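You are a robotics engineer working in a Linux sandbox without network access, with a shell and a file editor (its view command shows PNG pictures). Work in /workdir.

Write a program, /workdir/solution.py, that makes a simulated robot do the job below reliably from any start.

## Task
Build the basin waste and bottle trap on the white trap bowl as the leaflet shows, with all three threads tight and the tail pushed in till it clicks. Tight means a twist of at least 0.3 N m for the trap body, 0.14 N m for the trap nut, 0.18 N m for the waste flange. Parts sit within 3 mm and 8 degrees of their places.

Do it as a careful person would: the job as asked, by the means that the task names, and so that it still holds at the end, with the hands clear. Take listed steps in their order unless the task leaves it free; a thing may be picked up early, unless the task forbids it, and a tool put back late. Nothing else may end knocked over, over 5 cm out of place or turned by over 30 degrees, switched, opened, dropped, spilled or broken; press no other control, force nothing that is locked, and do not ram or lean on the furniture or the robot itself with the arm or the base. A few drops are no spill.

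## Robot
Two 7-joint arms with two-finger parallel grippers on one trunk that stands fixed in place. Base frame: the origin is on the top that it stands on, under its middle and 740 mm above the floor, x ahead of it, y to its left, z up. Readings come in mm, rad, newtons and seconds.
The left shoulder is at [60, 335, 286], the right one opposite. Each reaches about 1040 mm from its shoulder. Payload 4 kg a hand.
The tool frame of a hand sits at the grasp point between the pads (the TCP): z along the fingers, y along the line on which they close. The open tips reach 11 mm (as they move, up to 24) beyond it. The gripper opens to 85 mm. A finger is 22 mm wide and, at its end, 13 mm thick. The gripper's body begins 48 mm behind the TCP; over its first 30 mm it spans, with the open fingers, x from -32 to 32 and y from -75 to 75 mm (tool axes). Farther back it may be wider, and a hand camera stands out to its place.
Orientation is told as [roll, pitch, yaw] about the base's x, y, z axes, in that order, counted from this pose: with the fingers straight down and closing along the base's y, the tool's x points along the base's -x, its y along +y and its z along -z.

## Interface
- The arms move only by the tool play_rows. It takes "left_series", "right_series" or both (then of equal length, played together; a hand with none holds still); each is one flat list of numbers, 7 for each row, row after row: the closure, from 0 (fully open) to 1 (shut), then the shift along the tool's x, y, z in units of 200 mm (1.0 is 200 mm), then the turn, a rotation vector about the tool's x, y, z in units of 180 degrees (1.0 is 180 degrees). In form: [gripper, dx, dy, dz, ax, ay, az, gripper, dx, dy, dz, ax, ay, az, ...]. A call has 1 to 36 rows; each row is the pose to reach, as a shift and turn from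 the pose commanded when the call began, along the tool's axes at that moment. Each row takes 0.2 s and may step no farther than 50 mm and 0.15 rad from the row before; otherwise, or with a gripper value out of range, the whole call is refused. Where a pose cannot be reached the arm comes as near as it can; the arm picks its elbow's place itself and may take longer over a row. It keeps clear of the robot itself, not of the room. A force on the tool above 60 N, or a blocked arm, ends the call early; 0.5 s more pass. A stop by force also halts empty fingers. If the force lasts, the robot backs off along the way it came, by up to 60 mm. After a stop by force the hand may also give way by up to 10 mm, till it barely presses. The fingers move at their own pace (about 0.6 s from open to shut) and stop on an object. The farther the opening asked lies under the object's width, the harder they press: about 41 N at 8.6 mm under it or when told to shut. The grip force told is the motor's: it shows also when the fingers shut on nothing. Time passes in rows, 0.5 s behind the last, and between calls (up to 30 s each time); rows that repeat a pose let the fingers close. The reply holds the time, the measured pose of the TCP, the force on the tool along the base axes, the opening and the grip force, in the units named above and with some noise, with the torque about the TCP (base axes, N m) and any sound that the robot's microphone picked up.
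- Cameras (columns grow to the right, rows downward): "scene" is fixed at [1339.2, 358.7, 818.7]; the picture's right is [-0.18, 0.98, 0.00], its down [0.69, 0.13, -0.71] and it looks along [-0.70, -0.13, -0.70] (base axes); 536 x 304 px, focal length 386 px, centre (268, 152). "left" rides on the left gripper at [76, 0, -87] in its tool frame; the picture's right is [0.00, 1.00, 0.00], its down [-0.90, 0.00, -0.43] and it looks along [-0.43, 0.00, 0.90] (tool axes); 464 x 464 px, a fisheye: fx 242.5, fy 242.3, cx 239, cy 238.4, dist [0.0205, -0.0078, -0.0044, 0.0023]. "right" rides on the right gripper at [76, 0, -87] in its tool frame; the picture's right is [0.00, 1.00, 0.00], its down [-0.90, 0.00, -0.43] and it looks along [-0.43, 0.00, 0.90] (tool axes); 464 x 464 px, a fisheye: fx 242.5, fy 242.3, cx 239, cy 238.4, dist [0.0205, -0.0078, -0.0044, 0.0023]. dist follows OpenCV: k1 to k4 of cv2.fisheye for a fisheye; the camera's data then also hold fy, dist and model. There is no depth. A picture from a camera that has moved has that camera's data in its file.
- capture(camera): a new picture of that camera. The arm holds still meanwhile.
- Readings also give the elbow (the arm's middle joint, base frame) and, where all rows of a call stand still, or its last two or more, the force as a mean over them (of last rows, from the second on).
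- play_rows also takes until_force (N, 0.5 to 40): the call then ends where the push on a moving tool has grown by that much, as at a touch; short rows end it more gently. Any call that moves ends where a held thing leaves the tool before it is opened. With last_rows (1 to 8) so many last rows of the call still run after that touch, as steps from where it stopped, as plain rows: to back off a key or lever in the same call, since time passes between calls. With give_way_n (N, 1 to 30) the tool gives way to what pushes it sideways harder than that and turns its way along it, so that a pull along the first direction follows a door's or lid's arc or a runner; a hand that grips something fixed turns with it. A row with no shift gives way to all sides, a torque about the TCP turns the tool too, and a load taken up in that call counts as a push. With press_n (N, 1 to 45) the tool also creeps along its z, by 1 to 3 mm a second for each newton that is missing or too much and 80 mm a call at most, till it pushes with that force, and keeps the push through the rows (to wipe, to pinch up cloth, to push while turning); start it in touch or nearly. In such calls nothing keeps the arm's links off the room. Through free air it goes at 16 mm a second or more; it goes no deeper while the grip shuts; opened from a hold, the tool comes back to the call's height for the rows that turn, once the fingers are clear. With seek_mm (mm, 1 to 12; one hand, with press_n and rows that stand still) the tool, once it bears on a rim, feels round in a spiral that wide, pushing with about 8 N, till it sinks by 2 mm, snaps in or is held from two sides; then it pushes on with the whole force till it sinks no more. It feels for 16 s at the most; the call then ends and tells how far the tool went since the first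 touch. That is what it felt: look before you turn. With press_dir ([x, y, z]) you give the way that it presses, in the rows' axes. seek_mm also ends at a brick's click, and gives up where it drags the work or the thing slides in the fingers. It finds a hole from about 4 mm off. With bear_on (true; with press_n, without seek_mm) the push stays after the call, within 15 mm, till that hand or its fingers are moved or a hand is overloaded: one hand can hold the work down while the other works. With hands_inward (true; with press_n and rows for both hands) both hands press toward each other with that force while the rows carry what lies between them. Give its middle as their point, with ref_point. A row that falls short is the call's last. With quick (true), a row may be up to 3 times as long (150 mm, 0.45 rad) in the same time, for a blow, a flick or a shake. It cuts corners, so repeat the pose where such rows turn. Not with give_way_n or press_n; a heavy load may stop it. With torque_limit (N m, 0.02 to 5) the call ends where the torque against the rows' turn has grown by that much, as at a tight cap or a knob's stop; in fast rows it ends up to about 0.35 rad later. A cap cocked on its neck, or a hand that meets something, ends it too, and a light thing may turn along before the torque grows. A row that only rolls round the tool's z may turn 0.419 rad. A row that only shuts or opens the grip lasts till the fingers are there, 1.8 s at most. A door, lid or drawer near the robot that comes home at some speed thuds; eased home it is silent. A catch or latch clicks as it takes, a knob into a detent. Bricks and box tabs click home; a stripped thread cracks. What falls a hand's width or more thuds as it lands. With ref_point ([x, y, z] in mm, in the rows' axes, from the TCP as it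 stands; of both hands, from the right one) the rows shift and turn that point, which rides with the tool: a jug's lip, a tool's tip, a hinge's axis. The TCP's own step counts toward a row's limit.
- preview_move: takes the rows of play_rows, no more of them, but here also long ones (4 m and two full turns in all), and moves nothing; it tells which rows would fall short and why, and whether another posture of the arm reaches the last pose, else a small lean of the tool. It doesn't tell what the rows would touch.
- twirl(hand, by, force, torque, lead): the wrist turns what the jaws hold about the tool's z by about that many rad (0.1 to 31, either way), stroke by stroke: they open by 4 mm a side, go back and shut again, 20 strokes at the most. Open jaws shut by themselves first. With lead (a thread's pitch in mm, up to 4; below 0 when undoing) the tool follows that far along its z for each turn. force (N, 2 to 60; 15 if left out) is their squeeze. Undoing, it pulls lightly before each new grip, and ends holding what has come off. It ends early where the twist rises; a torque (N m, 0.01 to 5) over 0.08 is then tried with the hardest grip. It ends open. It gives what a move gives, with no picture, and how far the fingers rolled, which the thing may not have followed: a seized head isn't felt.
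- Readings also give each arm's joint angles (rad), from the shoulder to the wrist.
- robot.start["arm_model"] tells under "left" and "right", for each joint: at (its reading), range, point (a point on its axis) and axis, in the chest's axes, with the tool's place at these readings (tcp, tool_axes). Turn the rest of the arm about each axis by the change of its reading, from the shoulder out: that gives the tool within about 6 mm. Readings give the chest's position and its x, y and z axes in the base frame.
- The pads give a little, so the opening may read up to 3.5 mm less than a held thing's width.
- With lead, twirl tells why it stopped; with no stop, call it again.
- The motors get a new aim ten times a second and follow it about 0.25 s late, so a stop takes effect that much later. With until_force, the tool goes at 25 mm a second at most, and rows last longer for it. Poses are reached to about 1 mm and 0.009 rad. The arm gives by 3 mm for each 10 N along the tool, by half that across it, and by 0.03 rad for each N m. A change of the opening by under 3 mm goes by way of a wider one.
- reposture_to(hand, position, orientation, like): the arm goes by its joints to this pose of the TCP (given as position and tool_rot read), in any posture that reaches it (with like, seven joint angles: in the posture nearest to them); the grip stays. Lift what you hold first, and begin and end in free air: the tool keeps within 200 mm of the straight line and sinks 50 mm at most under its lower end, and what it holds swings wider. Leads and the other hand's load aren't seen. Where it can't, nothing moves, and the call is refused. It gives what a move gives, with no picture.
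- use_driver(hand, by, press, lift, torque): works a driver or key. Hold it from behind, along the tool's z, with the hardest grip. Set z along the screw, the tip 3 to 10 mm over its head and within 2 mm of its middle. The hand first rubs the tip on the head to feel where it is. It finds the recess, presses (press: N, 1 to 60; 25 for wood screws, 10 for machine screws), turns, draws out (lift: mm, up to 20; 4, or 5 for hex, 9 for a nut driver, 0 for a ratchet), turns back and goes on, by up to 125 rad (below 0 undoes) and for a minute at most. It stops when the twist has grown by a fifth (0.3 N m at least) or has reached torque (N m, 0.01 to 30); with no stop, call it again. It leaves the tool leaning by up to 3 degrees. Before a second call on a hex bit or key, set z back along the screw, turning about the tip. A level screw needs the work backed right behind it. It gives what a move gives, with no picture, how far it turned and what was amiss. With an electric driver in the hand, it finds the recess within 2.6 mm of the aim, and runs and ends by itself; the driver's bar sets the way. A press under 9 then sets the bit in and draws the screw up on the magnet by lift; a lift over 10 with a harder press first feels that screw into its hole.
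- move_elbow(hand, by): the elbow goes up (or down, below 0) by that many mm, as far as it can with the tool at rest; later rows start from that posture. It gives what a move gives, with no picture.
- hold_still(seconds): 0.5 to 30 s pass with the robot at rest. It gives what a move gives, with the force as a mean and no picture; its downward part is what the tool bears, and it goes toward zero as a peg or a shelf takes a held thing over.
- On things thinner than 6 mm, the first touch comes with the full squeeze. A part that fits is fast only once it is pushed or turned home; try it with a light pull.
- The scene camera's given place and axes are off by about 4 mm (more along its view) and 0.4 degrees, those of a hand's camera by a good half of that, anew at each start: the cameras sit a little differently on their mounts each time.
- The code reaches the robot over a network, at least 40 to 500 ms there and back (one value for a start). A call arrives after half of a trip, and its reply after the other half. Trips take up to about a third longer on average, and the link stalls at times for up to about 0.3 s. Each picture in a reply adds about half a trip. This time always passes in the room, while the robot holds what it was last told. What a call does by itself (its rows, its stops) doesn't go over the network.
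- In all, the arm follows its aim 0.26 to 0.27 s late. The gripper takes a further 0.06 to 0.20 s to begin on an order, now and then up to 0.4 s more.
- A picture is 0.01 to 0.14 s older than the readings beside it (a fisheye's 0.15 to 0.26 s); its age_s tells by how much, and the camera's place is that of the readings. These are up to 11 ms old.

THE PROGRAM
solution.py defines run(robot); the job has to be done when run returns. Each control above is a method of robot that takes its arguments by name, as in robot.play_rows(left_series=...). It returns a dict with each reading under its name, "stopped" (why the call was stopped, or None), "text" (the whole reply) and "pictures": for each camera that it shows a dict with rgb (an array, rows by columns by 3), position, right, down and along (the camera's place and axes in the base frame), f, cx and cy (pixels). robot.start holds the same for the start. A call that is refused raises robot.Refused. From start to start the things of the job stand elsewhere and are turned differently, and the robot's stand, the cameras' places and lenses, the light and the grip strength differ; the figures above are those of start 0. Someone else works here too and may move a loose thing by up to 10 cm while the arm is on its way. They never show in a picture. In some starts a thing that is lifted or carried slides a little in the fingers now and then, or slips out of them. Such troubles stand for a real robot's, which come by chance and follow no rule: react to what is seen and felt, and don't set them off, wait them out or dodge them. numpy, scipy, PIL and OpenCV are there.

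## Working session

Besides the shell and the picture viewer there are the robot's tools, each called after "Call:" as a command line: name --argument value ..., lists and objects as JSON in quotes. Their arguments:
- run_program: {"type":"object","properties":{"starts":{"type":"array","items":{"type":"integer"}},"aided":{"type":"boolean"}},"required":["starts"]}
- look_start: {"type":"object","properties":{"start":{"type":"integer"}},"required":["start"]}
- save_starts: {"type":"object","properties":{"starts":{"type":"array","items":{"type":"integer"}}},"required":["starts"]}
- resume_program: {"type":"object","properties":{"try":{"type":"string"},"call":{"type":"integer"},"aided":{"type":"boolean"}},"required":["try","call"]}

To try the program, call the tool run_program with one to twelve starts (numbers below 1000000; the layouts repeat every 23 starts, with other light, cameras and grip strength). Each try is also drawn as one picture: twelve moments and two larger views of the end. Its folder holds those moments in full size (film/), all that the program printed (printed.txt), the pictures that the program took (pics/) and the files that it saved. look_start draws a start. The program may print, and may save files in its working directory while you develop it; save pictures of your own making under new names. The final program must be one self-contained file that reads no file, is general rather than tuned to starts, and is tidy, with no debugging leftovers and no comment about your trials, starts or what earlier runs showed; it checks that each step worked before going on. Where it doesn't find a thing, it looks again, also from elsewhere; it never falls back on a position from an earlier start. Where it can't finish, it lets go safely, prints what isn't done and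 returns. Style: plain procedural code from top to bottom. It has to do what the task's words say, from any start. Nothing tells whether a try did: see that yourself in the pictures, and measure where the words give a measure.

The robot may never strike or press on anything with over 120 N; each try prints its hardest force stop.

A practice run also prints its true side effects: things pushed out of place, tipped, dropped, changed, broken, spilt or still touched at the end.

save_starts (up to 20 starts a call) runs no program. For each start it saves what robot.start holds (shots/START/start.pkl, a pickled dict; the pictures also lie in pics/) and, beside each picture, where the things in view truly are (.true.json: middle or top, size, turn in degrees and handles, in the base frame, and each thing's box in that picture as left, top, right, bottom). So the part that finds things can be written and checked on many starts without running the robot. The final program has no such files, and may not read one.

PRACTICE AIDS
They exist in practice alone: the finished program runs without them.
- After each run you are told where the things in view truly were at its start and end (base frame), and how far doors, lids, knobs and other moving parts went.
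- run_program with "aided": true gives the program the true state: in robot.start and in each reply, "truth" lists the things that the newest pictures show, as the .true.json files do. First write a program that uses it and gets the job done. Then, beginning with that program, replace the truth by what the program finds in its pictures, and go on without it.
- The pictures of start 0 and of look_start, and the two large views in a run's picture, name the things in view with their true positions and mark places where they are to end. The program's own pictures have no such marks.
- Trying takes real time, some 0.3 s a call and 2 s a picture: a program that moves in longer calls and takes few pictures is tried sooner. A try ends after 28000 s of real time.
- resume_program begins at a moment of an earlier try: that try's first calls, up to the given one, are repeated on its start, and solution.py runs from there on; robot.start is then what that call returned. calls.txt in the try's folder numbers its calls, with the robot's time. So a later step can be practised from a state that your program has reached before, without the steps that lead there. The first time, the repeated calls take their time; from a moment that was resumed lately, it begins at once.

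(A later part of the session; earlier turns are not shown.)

```bash
cd /workdir; cat w/main.py
```

```text
def straighten(place, yaw):
    """Bring the left arm, by its joints, into its easy posture with the fingers straight down."""
    reposture("left", place, tool(yaw), left_posture(place, tool(yaw)))


def start_up(robot):
    S.update(robot=robot, now=dict(robot.start), heard="", closure={"left": 0.0, "right": 0.0}, held=None, lost=None,
             things={}, stack={}, chest=np.array(robot.start["chest position"]))
    S["model"] = {hand: {key: np.array(value) for key, value in arm.items()}
                  for hand, arm in robot.start["arm_model"].items()}
    set_mount(np.zeros(6))
    shift(UP * max(0, 330 - pose()[0][2]))
    move([480, 330, 330])
    straighten(np.array([480, 330, 300.0]), np.radians(135))


def looks_from(poses):
    return [look() for found in poses if found and go(*found)]


def survey(spin):
    """Look over the whole table and find all parts that are still loose."""
    S["closure"]["left"] = 0.0
    boxes, cloud, poses = moving_boxes(), obstacles(), []
    for *place, yaw, lean in LOOKOUTS:
        axes = tool(np.radians(yaw) + spin, UP * np.cos(lean) - heading(azimuth_of(place)) * np.sin(lean))
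        poses.append((raised(np.array(place, float), axes, boxes, cloud), axes))
    views = looks_from(poses)
    if not S["stack"] and not find_furniture(views):
        return False
    search([name for name in PARTS if name not in S["stack"]], views)
    if not S["stack"]:
        flat = [(name, foot, axes, nearest_views(views, foot, 5), FLAT) for name, foot, axes in known() if is_flat(axes)]
        S["board"], *poses = calibrate([("board", *S["board"], views, FLAT)] + flat, (3, 2.5, 2, 2))
        S["things"].update((sighting[0], found) for sighting, found in zip(flat, poses))
    return True


def hunt(name, count):
    """Find a part that is not where it was thought to be: by turns near that place and all over the table."""
    around, S["lost"], S["closure"]["left"] = S["lost"], None, 0.0
    if around is not None and S["stack"] and np.linalg.norm((around - axis_for(name))[:2]) < 60:
        check_stack(name)
        if name in S["stack"] or name in S["things"]:
            return
    if around is None or count % 2:
        survey(0.4 * (count // 2) * (-1) ** (count // 2))
    else:
        around = around * [1, 1, 0]
        views = looks_from([view_pose(around, np.pi + azimuth_of(around) + spin, 210) for spin in (-1.6, 0, 1.6)])
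        search([name], views, around, 190, doubt=0.7)


def lose(name):
    S["lost"] = middle(name, *S["things"].pop(name))


def confirm(name, views):
    """Fit a part to close views; the last of them has to show it too. A part that they don't show counts as lost."""
    value, _, foot, axes = refit(name, views)
    if is_flat(axes):
        foot, axes = fit(name, foot, axes, views[-1:], FLAT)
    if min(value, merit(name, foot, axes, views[-1:])) < 0.6:
        lose(name)
        return False
    S["things"][name] = foot, axes
    return True


def inspect(name):
    """Look at a part from the side and then from where the fingers go in. Gives the way to take it, or None."""
    grasp = best_grasp(name)
    S["closure"]["left"] = 0.0
    views = looks_from([side_view(name, yaw_of(grasp[1] if grasp else pose()[1]))])
    for _ in range(3):
        if grasp:
            S["closure"]["left"] = max(0, 1 - (grasp[2] + SPARE) / 85.3)
        nearer = looks_from([(standoff(name, *grasp[:2]), grasp[1]) if grasp else side_view(name, yaw_of(pose()[1]))])
        if not nearer:
            break
        views += nearer
        if not confirm(name, views):
            return None
        planned, grasp = grasp, best_grasp(name)
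        if planned and grasp and planned[2] == grasp[2] and np.linalg.norm(planned[1] - grasp[1]) < 0.2:
            return grasp
    lose(name)
    return None


def note_held(name, foot, own):
    """Note how a part lies in the hand, given its pose in the room; the flat pads centre it between them."""
    place, axes = pose()
    foot, own = (foot - place) @ axes, axes.T @ own
    square = swing(own[:, 2], unit(own[:, 2] * [1, 0, 1])) @ own
    S["held"] = name, (middle(name, foot, own) - middle(name, 0, square)) * [1, 0, 1], square


def held_pose():
    (_, foot, own), (place, axes) = S["held"], pose()
    return place + axes @ foot, axes @ own


def holding():
    """Whether the part is still between the fingers; if not, note where it left them."""
    rest()
    if S["now"]["left_width"] < 2.5:
        S["lost"], S["held"] = held_pose()[0], None
    return S["held"] is not None


def pick(name):
    grasp = inspect(name)
    if not grasp:
        return
    place, axes, width = grasp
    ready = standoff(name, place, axes)
    settle(ready, axes)
    if move(place, axes, pace=4, until_force=6):
        settle(place, axes, within=0.5)
    if np.linalg.norm(pose()[0] - place) < 2 and abs(jaws(0) - width) < 3.5:
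        note_held(name, *S["things"].pop(name))
        shift(UP * 30, pace=6, until_force=15)
        holding()
    else:
        jaws(width + SPARE)
        move(ready, axes, pace=10)


def slid():
    """Look how the part lies between the fingers. Tells whether that has changed."""
    name, (foot, own), views, (place, axes) = S["held"][0], held_pose(), [look()], pose()
    pads, found = place + axes[:, 2] * 15, []
    for across, deep, pitch in product((0, -6, 6), (0, 6), (0, -0.2, 0.2)):
        swung = turn(axes[:, 1] * pitch)
        guess = fit(name, pads + swung @ (foot - pads) + axes @ [across, 0, deep], swung @ own, views, FREE)
        moved = np.linalg.norm(middle(name, *guess) - middle(name, foot, own)) / 2.0
        moved = max(moved, np.linalg.norm(guess[1][:, 2] - own[:, 2]) / 0.08)
        found.append((merit(name, *guess, views) * (1 if moved < 1 else 0.85), moved, guess))
    value, moved, guess = max(found, key=lambda offer: offer[0])
    if moved > 1 and value > 0.6:
        note_held(name, *guess)
        return True
    return False


def let_go():
    """Open the fingers round the part and draw them back."""
    S["held"] = None
    jaws(S["now"]["left_width"] + SPARE)
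    shift(-pose()[1][:, 2] * 50, pace=12)


def set_down(spots):
    """Stand the held part on one of these spots."""
    for _ in range(3):
        found = landing(spots)
        if not found:
            return False
        arrived = go(found[0] + UP * 25, found[1])
        if not holding() or not arrived:
            return False
        if not slid():
            break
    move(found[0] - UP * 8, found[1], pace=2, until_force=4)
    if not holding():
        return False
    name, (foot, own) = S["held"][0], held_pose()
    let_go()
    S["things"][name] = np.r_[foot[:2], ground(foot)], swing(own[:, 2], UP) @ own
    return True


def stack_top():
    return max(foot[2] + extent(name)[1] for name, (foot, _) in S["stack"].items())


def axis_for(name):
    return S["stack"][PARTS[name]["on"]][0] * [1, 1, 0]


def working_yaw(spin=0.0):
    """The left hand's yaw over the stack at which it stays clear of the right hand."""
    return np.arctan2(-S["edge"][0][1], -S["edge"][0][0]) + 0.61 + spin


def looks_over(place, spins):
    return looks_from([(place, tool(working_yaw(spin))) for spin in spins])


def hold_bowl():
    """Take the standing bowl in the right hand, which holds it for the rest of the job, and measure its axis."""
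    S["closure"]["left"] = 0.0
    spot = S["things"]["bowl"][0]
    aside = spot - S["edge"][0] * 90 + UP * 250
    views = looks_over(spot + UP * 130, (1.57, 0))
    if not views or not confirm("bowl", views) or S["things"]["bowl"][1][2, 2] < 0.99 or not go(aside, tool(working_yaw())):
        return
    place, axes = holding_pose(S["things"]["bowl"][0])
    clear = place - axes[:, 2] * 90 + UP * 110
    reposture("right", clear, axes, right_posture(clear, axes))
    move(place - axes[:, 2] * 70 + UP * 10, axes, "right")
    move(place - axes[:, 2] * 70, axes, "right", pace=5, until_force=10)
    if confirm("bowl", [look()]) and np.linalg.norm(S["things"]["bowl"][0] - spot) < 10:
        if move(place, axes, "right", pace=5, until_force=10) and abs(jaws(0, "right") - 55.7) < 3:
            foot = S["things"]["bowl"][0]
            views = looks_over(foot + UP * 135, (0, 1.57, -1.0))
            S["things"].pop("bowl")
            S["stack"]["bowl"] = calibrate_bowl(foot, views)
            return
    jaws(85.3, "right")
    move(place - axes[:, 2] * 70, axes, "right", pace=10)
    move(clear, axes, "right")


def calibrate_bowl(foot, views):
    return fit("bowl", foot, np.eye(3), views, FLAT)[0], np.eye(3)


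def over_stack(name, height):
    """The hand's pose in which the held part stands upright on the stack's axis, its foot at this height."""
    _, foot, own = S["held"]
    axes = tool(working_yaw(1.57 if "thread" in PARTS[name] else 0))
    axes = swing(axes @ own[:, 2], UP) @ axes
    return axis_for(name) + UP * height - axes @ foot, axes


def well_held(name):
    """Whether the part lies in the hand so that it can be put in its place, and turned there if it has a thread."""
    _, foot, own = S["held"]
    lean, width = np.arccos(min(1, -own[2, 2])), PARTS[name]["grips"][0][2]
    if abs(S["now"]["left_width"] - width) > 3.5:
        return False
    if "thread" in PARTS[name]:
        return lean < 0.06 and abs(middle(name, foot, own)[0]) < 2
    return lean < (0.1 if name in ("tail", "seal") else 0.25)


def lower(name):
    """Lower the held part into its place, feeling round for it if it stops short. Tells whether it got there."""
    height, force = PARTS[name]["rest"], 16 if name == "tail" else 5
    place, axes = over_stack(name, stack_top() + 8)
    move(place, axes, pace=6, until_force=5)
    settle(place, axes)
    S["heard"] = ""
    move(*over_stack(name, height - (0 if name == "seal" else 2.5)), pace=2, until_force=force)
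    if holding() and held_pose()[0][2] > height + 2.5:
        play("left", [pose()] * 3, press_n=force + 5, seek_mm=3, press_dir=(-axes[2]).tolist())
    if name == "tail" and holding() and "snap" not in S["heard"] and held_pose()[0][2] < height + 25:
        move(*over_stack(name, height - 12), pace=1.5, until_force=25)
    if not S["held"] or not holding():
        return False
    return "snap" in S["heard"] if name == "tail" else held_pose()[0][2] < height + 2.5


def tighten(aim):
    """Grip hard and turn on in small steps till both wrists feel this twist. Tells whether they did."""
    if S["now"]["left_joint angles"][6] > 2.2:
        move(pose()[0], turn(UP * 1.5) @ pose()[1])
    jaws(0)
    for _ in range(20):
        place, axes = pose()
        play("left", [(place, axes @ turn(UP * 0.01))] * 3)
        if (S["now"]["left_wrist_torque"][2] - S["now"]["right_wrist_torque"][2]) / 2 > aim:
            return True
    return False


def twirl(by, pitch, **options):
    reply = call("twirl", hand="left", by=by, force=SQUEEZE, lead=pitch * np.sign(by), **options)
    S["closure"]["left"] = 1 - reply["left_width"] / 85.3
    return reply


def screw(name):
    """Screw the held part down. Tells whether it is tight and all the way down; if not, it is undone again."""
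    pitch, needed, aim = PARTS[name]["thread"]
    turns, rolled = (PARTS[name]["rest"] - PARTS[name]["seat"]) / pitch, 0
    for _ in range(7):
        reply = twirl(25, pitch, torque=needed * SNUG)
        rolled += abs(reply["fingers rolled"])
        if reply["stopped"] and tighten(aim):
            if rolled > 0.7 * 2 * np.pi * turns:
                return True
            break
        if rolled > 3 * 2 * np.pi * turns:
            break
    twirl(-min(rolled + 4, 25), pitch)
    jaws(0)
    return False


def check_stack(name):
    """Look at the top of the stack from two sides, and note the part as in its place or as loose up there."""
    shape, seat = "barrel" if name == "body" else name, axis_for(name) + UP * PARTS[name]["seat"]
    top = max(stack_top(), seat[2] + extent(name)[1])
    S["closure"]["left"] = 0.0
    views = looks_over(axis_for(name) + UP * max(top + 55, 135), (0, 1.57))
    others = [(other, *place) for other, place in S["stack"].items()]
    starts = [(seat, np.eye(3))]
    for height, angle in product(np.linspace(seat[2] + 4, max(stack_top(), seat[2] + 8), 3), np.arange(7)):
        starts.append((axis_for(name) + UP * height, turn(heading(angle * np.pi / 3) * 0.25 * (angle > 0))))
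    found = []
    for start in starts:
        foot, axes = fit(shape, *start, views, FREE, others=others)
        seated = np.linalg.norm(foot - seat) < 2.5 and tilt_of(axes) < 0.12
        found.append((merit(shape, foot, axes, views, others) * (1 if seated else 0.8), seated, foot, axes))
    value, seated, foot, axes = max(found, key=lambda offer: offer[0])
    if seated and value > 0.45:
        S["stack"][name] = fit(shape, seat, np.eye(3), views, FLAT, others=others)[0], np.eye(3)
    elif value > 0.55:
        S["things"][name] = foot, axes
    else:
        S["lost"] = seat + 70 * -S["edge"][0]


def insert(name):
    """Put the held part in its place on the stack. Tells whether the hand is empty afterwards."""
    for _ in range(4):
        if not well_held(name):
            return False
        arrived = go(*over_stack(name, stack_top() + 22))
        if not holding():
            return True
        if not arrived or slid():
            continue
        if lower(name) and ("thread" not in PARTS[name] or screw(name)):
            let_go()
            if "thread" in PARTS[name]:
                shift(UP * 30)
                straighten(pose()[0], working_yaw())
            check_stack(name)
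            return True
        if S["held"]:
            shift(UP * max(5, stack_top() + 22 - held_pose()[0][2]), pace=4, until_force=20)
        if not S["held"] or not holding():
            return True
    return False


def add(name):
    """Take a part from wherever it is to its place. Tells whether it is there."""
    hunts = 0
    for _ in range(20):
        if name in S["stack"] or hunts > 5:
            break
        if S["held"] and name == "bowl":
            if set_down(work_spots()):
                hold_bowl()
        elif S["held"]:
            if not insert(name):
                set_down(free_spots())
        elif name in S["things"]:
            pick(name)
        else:
            hunt(name, hunts)
            hunts += 1
    return name in S["stack"]


def withdraw():
    """Set down what the left hand may still hold, and take both hands clear of the work."""
    if S["held"] and holding():
        set_down(free_spots())
    if not S["held"]:
        S["closure"]["left"] = 0.0
    go(np.array([480.0, 300, 300]), tool(np.pi))
    if S["closure"]["right"]:
        jaws(85.3, "right")
        shift(-pose("right")[1][:, 2] * 85, "right", pace=10)


def run(robot):
    try:
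        start_up(robot)
        if any(survey(spin) for spin in (0, 0.4, -0.4)):
            for name in PARTS:
                if not add(name):
                    break
    except robot.Refused as refusal:
        print("A move was refused:", refusal)
    withdraw()
    missing = [name for name in PARTS if name not in S["stack"]]
    print("Not done, still to be fitted: " + ", ".join(missing) if missing else "The trap is built.")


SQUEEZE, SNUG = 14, 0.9
```

```bash
cd /workdir; cat w/vision.py w/plan.py
```

```text
CAMERA_PLACE = np.array([75.7, 0.0, -87.0])
CAMERA_AXES = np.array([[0, 1, 0], [-0.90278, 0, -0.4301], [-0.4301, 0, 0.90278]]).T


def hand_boxes(width):
    """The gripper as boxes (low corner, high corner) in the tool frame."""
    half, tip = width / 2, tip_reach(width)
    side = [((-11, half, tip - 38), (11, half + 13, tip)),
            ((-20, half, tip - 56), (20, half + 20, tip - 36)),
            ((-15, half + 10, tip - 58), (15, min(half + 40, 76), tip - 38)),
            ((-20, min(half, 12 + half * 0.3), -62), (20, 76, tip - 52))]
    side += [((a[0], -b[1], a[2]), (b[0], -a[1], b[2])) for a, b in side]
    return np.array(side + [((-20, -45, -80), (20, 45, -50)), ((-38, -45, -300), (38, 45, -72))], float)


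def behind_hand(rays, width):
    """Which of these points, given from the camera in tool axes, the gripper hides."""
    boxes = hand_boxes(width)
    rays = rays[:, None] + 1e-9
    a, b = (boxes[:, 0] - 1.5 - CAMERA_PLACE) / rays, (boxes[:, 1] + 1.5 - CAMERA_PLACE) / rays
    enter, leave = np.minimum(a, b).max(2), np.maximum(a, b).min(2)
    return ((enter < leave) & (enter < 1) & (leave > 0)).any(1)


def view_of(picture):
    """The left camera's picture with its lens, its pose as the hand's readings give it, and its edge directions."""
    (place, axes), width = pose(), S["now"]["left_width"]
    view = dict(picture, image=picture["rgb"].astype(np.float32), width=width)
    view.update(position=place + axes @ CAMERA_PLACE, axes=axes @ CAMERA_AXES)
    x, y = np.meshgrid(*[np.arange(1.5, n, 4) for n in picture["rgb"].shape[1::-1]])
    x, y = (x.ravel() - view["cx"]) / view["f"], (y.ravel() - view["cy"]) / view["f"]
    angle = np.hypot(x, y) + 1e-9
    rays = np.c_[x * np.sin(angle) / angle, y * np.sin(angle) / angle, np.cos(angle)] @ CAMERA_AXES.T
    clear = (angle < 1.0) & ~behind_hand(rays * 1000, width)
    clear = cv2.resize(clear.reshape(len(picture["rgb"]) // 4, -1).astype(np.float32), picture["rgb"].shape[1::-1])
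    clear[:3] = clear[-3:] = clear[:, :3] = clear[:, -3:] = 0
    smooth = cv2.GaussianBlur(view["image"], (0, 0), 0.7)
    gx, gy = cv2.Sobel(smooth, -1, 1, 0) / 8, cv2.Sobel(smooth, -1, 0, 1) / 8
    xx, yy, xy = (gx * gx).sum(2), (gy * gy).sum(2), (gx * gy).sum(2)
    field = np.dstack([xx - yy, 2 * xy]) * (clear / (xx + yy + 12 ** 2))[..., None]
    view["field"] = view["free"] = np.dstack([cv2.GaussianBlur(field, (0, 0), 1.0), clear]).astype(np.float32)
    return view


def look():
    rest()
    return view_of(S["robot"].capture(camera="left")["pictures"]["left"])


def eye_of(view):
    return view["position"] + view["axes"] @ S["mount"][:3]


def project(view, points):
    local = (points - eye_of(view)) @ (view["axes"] @ S["mount turn"])
    radius = np.hypot(local[..., 0], local[..., 1]) + 1e-9
    angle = np.arctan2(radius, local[..., 2])
    k, square = view["dist"], angle * angle
    scale = angle * (1 + square * (k[0] + square * (k[1] + square * (k[2] + square * k[3])))) / radius
    return local[..., :2] * scale[..., None] * [view["f"], view["fy"]] + [view["cx"], view["cy"]]


def set_mount(mount):
    """The camera's error on its mount: shift in mm and turn in hundredths of a rad, in the camera's axes."""
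    S["mount"], S["mount turn"] = mount, turn(mount[3:] / 100)


def sample(image, pixels):
    flat = pixels.reshape(-1, 2).astype(np.float32)
    count = len(flat)
    flat = np.resize(flat, (count // 256 + 1, 256, 2))
    values = cv2.remap(image, flat, None, cv2.INTER_LINEAR, borderMode=cv2.BORDER_REPLICATE)
    return values.reshape(-1, *image.shape[2:])[:count].reshape(*pixels.shape[:-1], *image.shape[2:])


def in_sight(view, points):
    pixels = project(view, points)
    good = (pixels > 4).all(1) & (pixels < np.array(view["image"].shape[1::-1]) - 5).all(1)
    good &= np.hypot(*(pixels - [view["cx"], view["cy"]]).T) < view["f"]
    return good & ~behind_hand((points - view["position"]) @ view["axes"] @ CAMERA_AXES.T, view["width"])


def pieces(name, foot, axes):
    """The solids of revolution that make up a part."""
    solids = [(name, foot, axes)]
    if name == "body":
        solids.append(("outlet", foot + axes[:, 2] * OUTLET_HEIGHT, axes[:, [1, 2, 0]]))
    return solids


@lru_cache(None)
def extent(name):
    return np.max(PROFILE[name], 0)


def middle(name, foot, axes):
    return foot + axes[:, 2] * (extent(name)[1] / 2 if name in PROFILE else 0)


@lru_cache(None)
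def section(name):
    grid = np.zeros((400, 130), np.uint8)
    corners = np.array(PROFILE[name], float)
    corners[corners[:, 0] == 0, 0] = -1
    cv2.fillPoly(grid, [np.round((corners + [0, 1]) * 4 * 16).astype(np.int32)], 1, shift=4)
    return cv2.erode(grid, np.ones((3, 3), np.uint8)) > 0


def hidden(eye, points, solids):
    steps = np.r_[0.8:12:0.8, 12:130:1.6]
    rays = eye - points
    rays /= np.linalg.norm(rays, axis=1, keepdims=True)
    blocked = np.zeros(len(points), bool)
    for name, foot, axes in solids:
        local = ((points - foot) @ axes)[:, None] + (rays @ axes)[:, None] * steps[:, None]
        column = np.minimum(np.hypot(local[..., 0], local[..., 1]) * 4 + 0.5, 129).astype(int)
        row = np.clip(local[..., 2] * 4 + 4.5, 0, 399).astype(int)
        blocked |= section(name)[row, column].any(1)
    return blocked


def contours(name, foot, axes, eye, spacing):
    """Rows (point, tangent, weight, corner) on the rims and side lines of one solid that face the eye."""
    local = (eye - foot) @ axes
    far, toward = np.hypot(local[0], local[1]) + 1e-6, np.arctan2(local[1], local[0])
    corners = np.array(PROFILE[name], float)
    sides = np.roll(corners, -1, 0) - corners
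    lengths = np.linalg.norm(sides, axis=1)
    normals = sides[:, ::-1] * [1, -1] / lengths[:, None]
    rows = []
    for k, (r, z) in enumerate(corners):
        if r > 0:
            count = max(int(2 * np.pi * r / spacing), 8)
            a = np.arange(count) * 2 * np.pi / count
            front = [n[0] * (far * np.cos(a) - r) + n[1] * (local[2] - z) > 0 for n in (normals[k - 1], normals[k])]
            convex = sides[k - 1, 0] * sides[k, 1] - sides[k - 1, 1] * sides[k, 0] > 0
            weight = np.where(front[0] & front[1], 0.4 if convex else 0.15, (front[0] | front[1]) * 1.0 * convex)
            a = a + toward
            rows.append(np.c_[r * np.cos(a), r * np.sin(a), z + 0 * a, -np.sin(a), np.cos(a), 0 * a, weight, k + 0 * a])
        if normals[k, 0] > 0.5 and lengths[k] > max(spacing, 4):
            cosine = (r - normals[k, 1] * (local[2] - z) / normals[k, 0]) / far
            count = int(lengths[k] / spacing)
            radii, heights = (corners[k] + sides[k] * (np.arange(count)[:, None] + 0.5) / count).T
            for a in (toward + sign * np.arccos(cosine) for sign in (-1, 1) if abs(cosine) < 0.9):
                along = np.r_[sides[k, 0] * np.cos(a), sides[k, 0] * np.sin(a), sides[k, 1]] / lengths[k]
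                rows.append(np.c_[radii * np.cos(a), radii * np.sin(a), heights, np.tile([*along, 1, k + 0.5], (count, 1))])
    rows = np.vstack(rows)
    rows = rows[rows[:, 6] > 0]
    return np.c_[foot + rows[:, :3] @ axes.T, rows[:, 3:6] @ axes.T, rows[:, 6], rows[:, 7] + 100 * (name == "outlet")]


@lru_cache(20000)
def seen_from(name, azimuth, elevation, distance, spacing):
    """The visible outline of a part in its own frame."""
    solids = pieces(name, np.zeros(3), np.eye(3))
    eye = middle(*solids[0]) + distance * (heading(azimuth) * np.cos(elevation) + UP * np.sin(elevation))
    rows = np.vstack([contours(*solid, eye, spacing) for solid in solids])
    return rows[~hidden(eye, rows[:, :3], solids)]


@lru_cache(None)
def wire(name):
    """The edges of the board or the leaflet as rows like those of an outline."""
    x, y, z = BOARD if name == "board" else LEAFLET
    if name == "board":
        lines = [np.array([(x, y, z), (-x, y, z), (-x, -y, z), (x, -y, z), (x, y, z)])]
        lines += [np.array([[u, v, top] + radius * heading(a) for a in np.linspace(0, 2 * np.pi, 17)])
                  for u, v, radius, top in PEGS[4:]]
    else:
        lines = [np.array([(-x, y / 2, z / 2), (-x, 0, 0), (x, 0, 0), (x, y / 2, z / 2)])]
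    rows = []
    for line in lines:
        for a, b in zip(line, line[1:]):
            count = int(np.linalg.norm(b - a) / 8) + 1
            rows += [[*(a + (b - a) * (k + 0.5) / count), *unit(b - a), 1, 0] for k in range(count)]
    return np.array(rows)


def outline(view, name, foot, axes, spacing=2.5):
    """Points, tangents, weights and corner numbers of the edges that a thing shows to this view."""
    if name in PROFILE:
        ray = (eye_of(view) - middle(name, foot, axes)) @ axes
        distance, azimuth, step = np.linalg.norm(ray), np.arctan2(ray[1], ray[0]), spacing / 70
        own = round(azimuth / step / 2) * step * 2 if name == "body" else 0.0
        rows = seen_from(name, own, round(np.arcsin(ray[2] / distance) / step) * step,
                         np.exp(round(np.log(distance) / step / 3) * step * 3), spacing)
        axes = axes if name == "body" else axes @ cv2.Rodrigues(UP * azimuth)[0]
    else:
        rows = wire(name)
    return foot + rows[:, :3] @ axes.T, rows[:, 3:6] @ axes.T, rows[:, 6], rows[:, 7]


def visible_outline(view, name, foot, axes, others=()):
    edges = outline(view, name, foot, axes)
    keep = in_sight(view, edges[0])
    solids = [solid for other in others for solid in pieces(*other)]
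    if solids:
        keep[keep] = ~hidden(eye_of(view), edges[0][keep], solids)
    return [values[keep] for values in edges]


def image_motion(view, points, tangents):
    """Pixels of outline points, their motion for a mm along each base axis, and the outline's normals there."""
    pixels = project(view, points + np.array([[0, 0, 0], [0.1, 0, 0], [0, 0.1, 0], [0, 0, 0.1]])[:, None])
    motion = (pixels[1:] - pixels[0]) * 10
    along = np.einsum("kni,nk->ni", motion, tangents)
    along /= np.linalg.norm(along, axis=1, keepdims=True) + 1e-9
    return pixels[0], motion, along[:, ::-1] * [1, -1]


def find_edges(view, pixels, normals, reach):
    """For each outline point the nearest strong image edge across it: its offset and how clear it is (0 to 1)."""
    steps = np.arange(-reach - 1.5, reach + 1.6, 0.5)
    along = normals[:, ::-1] * [1, -1]
    grid = (pixels[:, None] + normals[:, None] * steps[:, None])[None] + along[:, None] * np.array([-1.3, 0, 1.3])[:, None, None, None]
    strips = sample(view["image"], grid)
    colours = strips.mean(0)
    slope = np.linalg.norm(colours[:, 3:] - colours[:, :-3], axis=2) / 1.5
    steps = steps[3:] - 0.75
    inner = slope[:, 1:-1]
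    peaks = (inner >= slope[:, :-2]) & (inner > slope[:, 2:])
    merit = peaks * np.sqrt(inner) * np.exp(-0.5 * (steps[1:-1] / (0.7 * reach)) ** 2)
    best, each = merit.argmax(1) + 1, np.arange(len(pixels))
    low, mid, high = slope[each, best - 1], slope[each, best], slope[each, best + 1]
    offset = steps[best] + 0.25 * np.clip((high - low) / np.maximum(2 * mid - low - high, 1e-6), -1, 1)
    askew = np.linalg.norm(strips[2, each, best + 1] - strips[0, each, best + 1], axis=1) / 2.6
    return offset, (merit.max(1) > 0) * mid ** 2 / (mid ** 2 + 4 * askew ** 2 + 10 ** 2)


def equations(name, foot, axes, views, reach, others=()):
    """Normal equations that move a thing (6) and the camera's mount (6) onto the edges in the views."""
    matrix, vector = np.zeros((12, 12)), np.zeros(12)
    for view in views:
        points, tangents, weights, _ = visible_outline(view, name, foot, axes, others)
        if len(points) < 8:
            continue
        pixels, motion, normals = image_motion(view, points, tangents)
        offsets, clearness = find_edges(view, pixels, normals, reach)
        weights = weights * clearness / (1 + (offsets / (0.45 * reach)) ** 2) ** 2
        slope = np.einsum("kni,ni->nk", motion, normals)
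        rows = np.c_[slope, np.cross(points - middle(name, foot, axes), slope) / 100,
                     -slope @ view["axes"], -np.cross(points - eye_of(view), slope) @ view["axes"] / 100]
        matrix += rows.T @ (rows * weights[:, None])
        vector += rows.T @ (weights * offsets)
    return matrix, vector


def with_prior(name, start, foot, axes, freedom, matrix, vector):
    """Add to the equations how far (mm, hundredths of a rad, in its own axes) a thing may be from where it began."""
    frame = np.kron(np.eye(2), start[1])
    stiffness = frame @ np.diag(1 / np.array(freedom, float) ** 2) @ frame.T
    moved = np.r_[middle(name, foot, axes) - middle(name, *start), turn_of(axes @ start[1].T) * 100]
    return matrix[:6, :6] + stiffness, vector[:6] - stiffness @ moved


def stepped(name, foot, axes, step):
    turned = turn(step[3:] / 100) @ axes
    return middle(name, foot, axes) + step[:3] - middle(name, 0, turned), turned


def fit(name, foot, axes, views, freedom, reaches=(5, 4, 3, 2.5, 2, 2), others=()):
    """The pose near this one at which the thing's outline lies on the edges in the views."""
    start = foot, axes
    for reach in reaches:
        system = with_prior(name, start, foot, axes, freedom, *equations(name, foot, axes, views, reach, others))
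        foot, axes = stepped(name, foot, axes, 1.3 * np.linalg.solve(*system))
    return foot, axes


def calibrate(sightings, reaches):
    """Fit the camera's mount together with things (name, foot, axes, views, freedom) seen from several sides."""
    poses = [sighting[1:3] for sighting in sightings]
    stiffness = np.diag(1 / np.array([1.5, 1.5, 3, 0.4, 0.4, 0.4]) ** 2)
    for reach in reaches:
        total, pull, blocks = stiffness.copy(), -stiffness @ S["mount"], []
        for (name, *start, views, freedom), current in zip(sightings, poses):
            matrix, vector = equations(name, *current, views, reach)
            own, own_pull = with_prior(name, start, *current, freedom, matrix, vector)
            block = np.linalg.solve(own, np.c_[matrix[:6, 6:], own_pull])
            total += matrix[6:, 6:] - matrix[6:, :6] @ block[:, :6]
            pull += vector[6:] - matrix[6:, :6] @ block[:, 6]
            blocks.append(block)
        step = np.linalg.solve(total, pull)
        set_mount(S["mount"] + 1.3 * step)
        poses = [stepped(sighting[0], *current, 1.3 * (block[:, 6] - block[:, :6] @ step))
                 for sighting, current, block in zip(sightings, poses, blocks)]
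    return poses


def support(name, foot, axes, views, others=()):
    """The share of the thing's outline that lies on clear edges in the views."""
    found = total = 0
    for view in views:
        points, tangents, weights, _ = visible_outline(view, name, foot, axes, others)
        if len(points) >= 8:
            pixels, _, normals = image_motion(view, points, tangents)
            offsets, clearness = find_edges(view, pixels, normals, 2)
            found += weights @ (clearness * np.exp(-offsets ** 2 / 1.3))
            total += weights.sum()
    return found / (total + 10)


SPARE = 14.0


def arm_boxes(width):
    """The gripper with its camera, the block opposite and the wrist."""
    more = [((30, -18, -125), (99, 18, -85)), ((-61, -40, -135), (-30, 40, -98)), ((-48, -48, -330), (48, 48, -125))]
    return np.vstack([hand_boxes(width), more])


def box_points(boxes, count):
    steps = np.stack(np.meshgrid(*[np.linspace(0, 1, count)] * 3), -1).reshape(-1, 3)
    return (boxes[:, None, 0] + steps * (boxes[:, None, 1] - boxes[:, None, 0])).reshape(-1, 3)


def moving_boxes():
    """The left gripper as it is now, with the part that it holds."""
    boxes = arm_boxes(85 * (1 - S["closure"]["left"]) if not S["held"] else S["now"]["left_width"])
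    if S["held"]:
        name, foot, axes = S["held"]
        points = foot + bulk(name) @ axes.T
        boxes = np.vstack([boxes, [(points.min(0), points.max(0))]])
    return boxes


def obstacles(but=None):
    """Points on all that stands up from the table: parts, the leaflet and the right hand."""
    clouds = [foot + bulk(name) @ axes.T for name, foot, axes in known() if name != but]
    if "body" in S["stack"]:
        clouds += [S["stack"]["body"][0] + bulk("body")[400::3] @ turn(UP * roll) for roll in np.arange(0, 6, 0.7)]
    if "leaflet" in S:
        u, v = (grid.ravel() for grid in np.meshgrid(np.linspace(-1, 1, 36), np.linspace(0, 1, 28)))
        clouds.append(S["leaflet"][0] + (np.c_[u, v - 0.5, v] * LEAFLET) @ S["leaflet"][1].T)
    place, axes = pose("right")
    clouds.append(place + box_points(arm_boxes(S["now"]["right_width"]), 5) @ axes.T)
    return np.vstack(clouds)


def clearance(place, axes, boxes, cloud):
    local = (cloud - place) @ axes
    local = local[(np.abs(local[:, :2]) < 135).all(1), None]
    return np.maximum(boxes[:, 0] - local, local - boxes[:, 1]).max(2).min(initial=35)


def sunk(place, axes, boxes):
    """How far these boxes reach into the table, the board or a peg."""
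    points = place + box_points(boxes, 4) @ axes.T
    return (ground(points, 1.0) - points[:, 2]).max()


def raised(place, axes, boxes, cloud):
    """The lowest place at or over this one where the hand is above all loose parts and clear of everything else."""
    tops = [(foot + bulk(name) @ own.T)[:, 2].max() for name, (foot, own) in S["things"].items()]
    lowest = place[2] + (box_points(boxes, 2) @ axes[2]).min()
    place = place + UP * max(0, max(tops + [58]) + 12 - lowest)
    while clearance(place, axes, boxes, cloud) < 14:
        place = place + UP * 7
    return place


def go(goal, axes):
    """Take the left hand to a pose: up, across over all that is in the way, and down with care."""
    boxes, cloud, pace = moving_boxes(), obstacles(), 28 if S["held"] else 42
    way = [pose()] + line_to(goal, axes, "left", pace)
    heights = maximum_filter1d([raised(*stop, boxes, cloud)[2] for stop in way], 3)
    path = [way[0]]
    for (place, stop_axes), height in zip(way, heights):
        last, step = path[-1][0], np.r_[place[:2], height] - path[-1][0]
        count = int(np.linalg.norm(step) / (pace + 4)) + 1
        path += [(last + step * (k + 1) / count, stop_axes) for k in range(count)]
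    if not follow(path[1:]):
        return False
    if pose()[0][2] > goal[2] + 2 and not move(goal, axes, pace=5, until_force=8):
        return False
    return np.linalg.norm(pose()[0] - goal) < 6


def view_pose(target, yaw, height):
    """A safe pose over a target, leaning outward no more than the arm's reach asks."""
    boxes, cloud = moving_boxes(), obstacles()
    for lean in np.arange(0, 0.85, 0.1):
        back = UP * np.cos(lean) - heading(azimuth_of(target)) * np.sin(lean)
        axes = tool(yaw, back)
        place = raised(target + back * (height - target[2]) / back[2], axes, boxes, cloud)
        if left_posture(place, axes) is not None:
            return place, axes
    return None


def side_view(name, yaw):
    """A pose from which a part is in plain view, well to the side of this yaw."""
    place = middle(name, *S["things"][name])
    solids = [solid for other in known() if other[0] != name for solid in pieces(*other)]
    points = S["things"][name][0] + bulk(name)[::10] @ S["things"][name][1].T
    choices = []
    for spin in (-1.5, 1.5, -2.2, 2.2, -0.9, 0.9):
        found = view_pose(place, yaw + spin, points[:, 2].max() + 65)
        if found:
            covered = hidden(found[0] + found[1] @ CAMERA_PLACE, points, solids).mean()
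            choices.append((8 * covered + abs(abs(spin) - 1.6) + 0.2 * roll_for(*found) ** 2, found))
    return min(choices, key=lambda choice: choice[0])[1] if choices else None


def grasp_choices(name):
    """Ways to take a part as (cost, tool axes, point between the pads, depth, width), the cheapest first."""
    foot, own = S["things"][name]
    axis, now = own[:, 2], pose()[1]
    level = np.array([0.0, 1, 0]) if is_flat(own) else unit(np.cross(UP, axis))
    choices = []
    for angle in np.arange(24) * np.pi / 12:
        closing = turn(axis * angle) @ level
        for pitch in np.arange(-32, 33) / 12 if abs(closing[2]) < 0.5 else ():
            along = turn(closing * pitch) @ -axis
            if along[2] < -0.45:
                axes = np.stack([np.cross(closing, along), closing, along], 1)
                roll = abs(roll_for(foot, axes))
                cost = (pitch != 0) + pitch ** 2 + 0.8 * np.arccos(min(1, -along[2])) ** 2 + 2 * closing[2] ** 2
                cost += 0.02 * roll + max(0, roll - 1.8) ** 2 + 0.05 * min(1, np.linalg.norm(axes - now))
                choices += [(cost + 0.3 * rank + 1.0 * (rank > 0 and pitch == 0), axes, foot + axis * height, depth, width)
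                            for rank, (height, depth, width) in enumerate(PARTS[name]["grips"])]
    return sorted(choices, key=lambda choice: choice[0])


def standoff(name, place, axes):
    """The pose from which the open fingers go straight in: 25 mm short of the part."""
    points = (S["things"][name][0] + bulk(name) @ S["things"][name][1].T - place) @ axes
    return place + axes[:, 2] * (points[:, 2].min() - 45)


def best_grasp(name):
    """The best way to take a part as (place, axes, width), or None."""
    foot, own = S["things"][name]
    cloud, itself = obstacles(name), foot + bulk(name) @ own.T
    best = np.inf, None
    for cost, axes, contact, depth, width in grasp_choices(name):
        if cost >= best[0]:
            break
        boxes = np.vstack([arm_boxes(width + 2), hand_boxes(width + SPARE)])
        place = contact + axes[:, 2] * (depth - tip_reach(width))
        place = place + UP * max(0, sunk(place, axes, boxes) + 0.3 + 2 * (1 + axes[2, 2]))
        across, _, deep = (contact - place) @ axes
        if abs(across) > 8 or tip_reach(width) - deep < min(depth - 0.8, 3) or clearance(place, axes, boxes, itself) < 0:
            continue
        room = clearance(place, axes, boxes, cloud)
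        cost += 0.05 * abs(across) + 0.015 * max(0, 12 - room) ** 2
        if room > -0.5 and cost < best[0]:
            ready = standoff(name, place, axes)
            if all(left_posture(p, axes) is not None for p in (place, ready, ready + UP * max(0, 150 - ready[2]))):
                best = cost, (place, axes, width)
    return best[1]


def plain_table(spot, radius):
    near = (np.linalg.norm(MAP - spot, axis=2) < radius) & (from_edge(MAP) > 8)
    return (S["table"][near] > 0).mean() > 0.97


def free_spots():
    """Places on the table with room to stand a part, the nearest to the hand first."""
    cloud = obstacles()
    cloud = cloud[cloud[:, 2] < 200]
    spots = MAP[::6, ::6].reshape(-1, 3)
    reach = np.linalg.norm((spots - SHOULDER)[:, :2], axis=1)
    spots = spots[(reach > 330) & (reach < 660) & (from_edge(spots) > 70) & (beyond_leaflet(spots) > 70)]
    around = spots[:, None] + [radius * heading(angle) for radius in (15, 32) for angle in np.arange(0, 6, 0.5)]
    height = ground(around, 8)
    even = (height.max(1) == height.min(1)) & (height[:, 0] <= BOARD[2])
    spots = spots[even] + UP * height[even, :1]
    room = cKDTree(cloud[:, :2]).query(spots[:, :2])[0]
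    cost = np.linalg.norm(spots - pose()[0], axis=1) + 8 * np.maximum(0, 85 - room) + 3 * np.maximum(0, 130 - from_edge(spots))
    return [spots[k] for k in np.argsort(cost)[:120] if room[k] > 45 and (spots[k, 2] or plain_table(spots[k], 45))]


def landing(spots):
    """A pose that stands the held part on one of these spots, upright or as nearly so as the hand can lean."""
    name, foot, own = S["held"]
    boxes = np.vstack([arm_boxes(S["now"]["left_width"]), hand_boxes(S["now"]["left_width"] + SPARE)])
    cloud = obstacles()
    pitch = np.arccos(np.clip(-own[2, 2], -1, 1))
    for lean in np.arange(min(pitch, 1.1), -0.01, -0.1):
        for spot in spots[:12]:
            choices = []
            for roll in np.arange(-2.4, 2.5, 0.3):
                level = tool(np.pi + azimuth_of(spot) - roll)
                axes = turn(unit(np.cross(level @ own[:, 2], UP)) * lean) @ level
                place = spot + UP * standing_height(name, pitch - lean) - axes @ middle(name, foot, own)
                room = clearance(place, axes, boxes, cloud)
                if room > 8 and sunk(place, axes, boxes) < 1.5:
                    inward = axes[:, 2] @ -heading(azimuth_of(spot))
                    choices.append((0.1 * abs(roll) + inward - 0.03 * room, place, axes))
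            for _, place, axes in sorted(choices, key=lambda choice: choice[0]):
                if all(left_posture(place + UP * up, axes) is not None for up in (0, 140)):
                    return place, axes
    return None


def holding_pose(spot):
    """The pose in which the right hand holds the bowl at this spot, from beyond the table's edge."""
    inward = turn(UP * np.radians(-7)) @ -S["edge"][0]
    along = inward * np.cos(np.radians(13)) - UP * np.sin(np.radians(13))
    closing = np.cross(inward, UP)
    return spot * [1, 1, 0] + UP * 27 - inward * 7, np.stack([np.cross(closing, along), closing, along], 1)


def right_posture(place, axes):
    return inverse("right", place, axes, [0.03, 1.34, -0.28, 1.49, 2.16, -1.27, -0.43])


def work_spots():
    """Free places along the table's edge, between the arms, where the right hand can hold the bowl; the best first."""
    between = np.array([410.0, 30, 0])
    between += S["edge"][0] * (from_edge(between) - 79)
    cloud = obstacles("bowl")
    cloud = cloud[from_edge(cloud) > 0]
    spots = []
    for along in np.arange(-90, 91, 15):
        spot = between + along * np.cross(UP, S["edge"][0])
        room = np.linalg.norm((cloud - spot)[:, :2], axis=1).min()
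        if room > 60 and plain_table(spot, 50) and right_posture(*holding_pose(spot)) is not None:
            spots.append((abs(along) + 3 * max(0, 105 - room), spot))
    return [spot for _, spot in sorted(spots, key=lambda choice: choice[0])]
```

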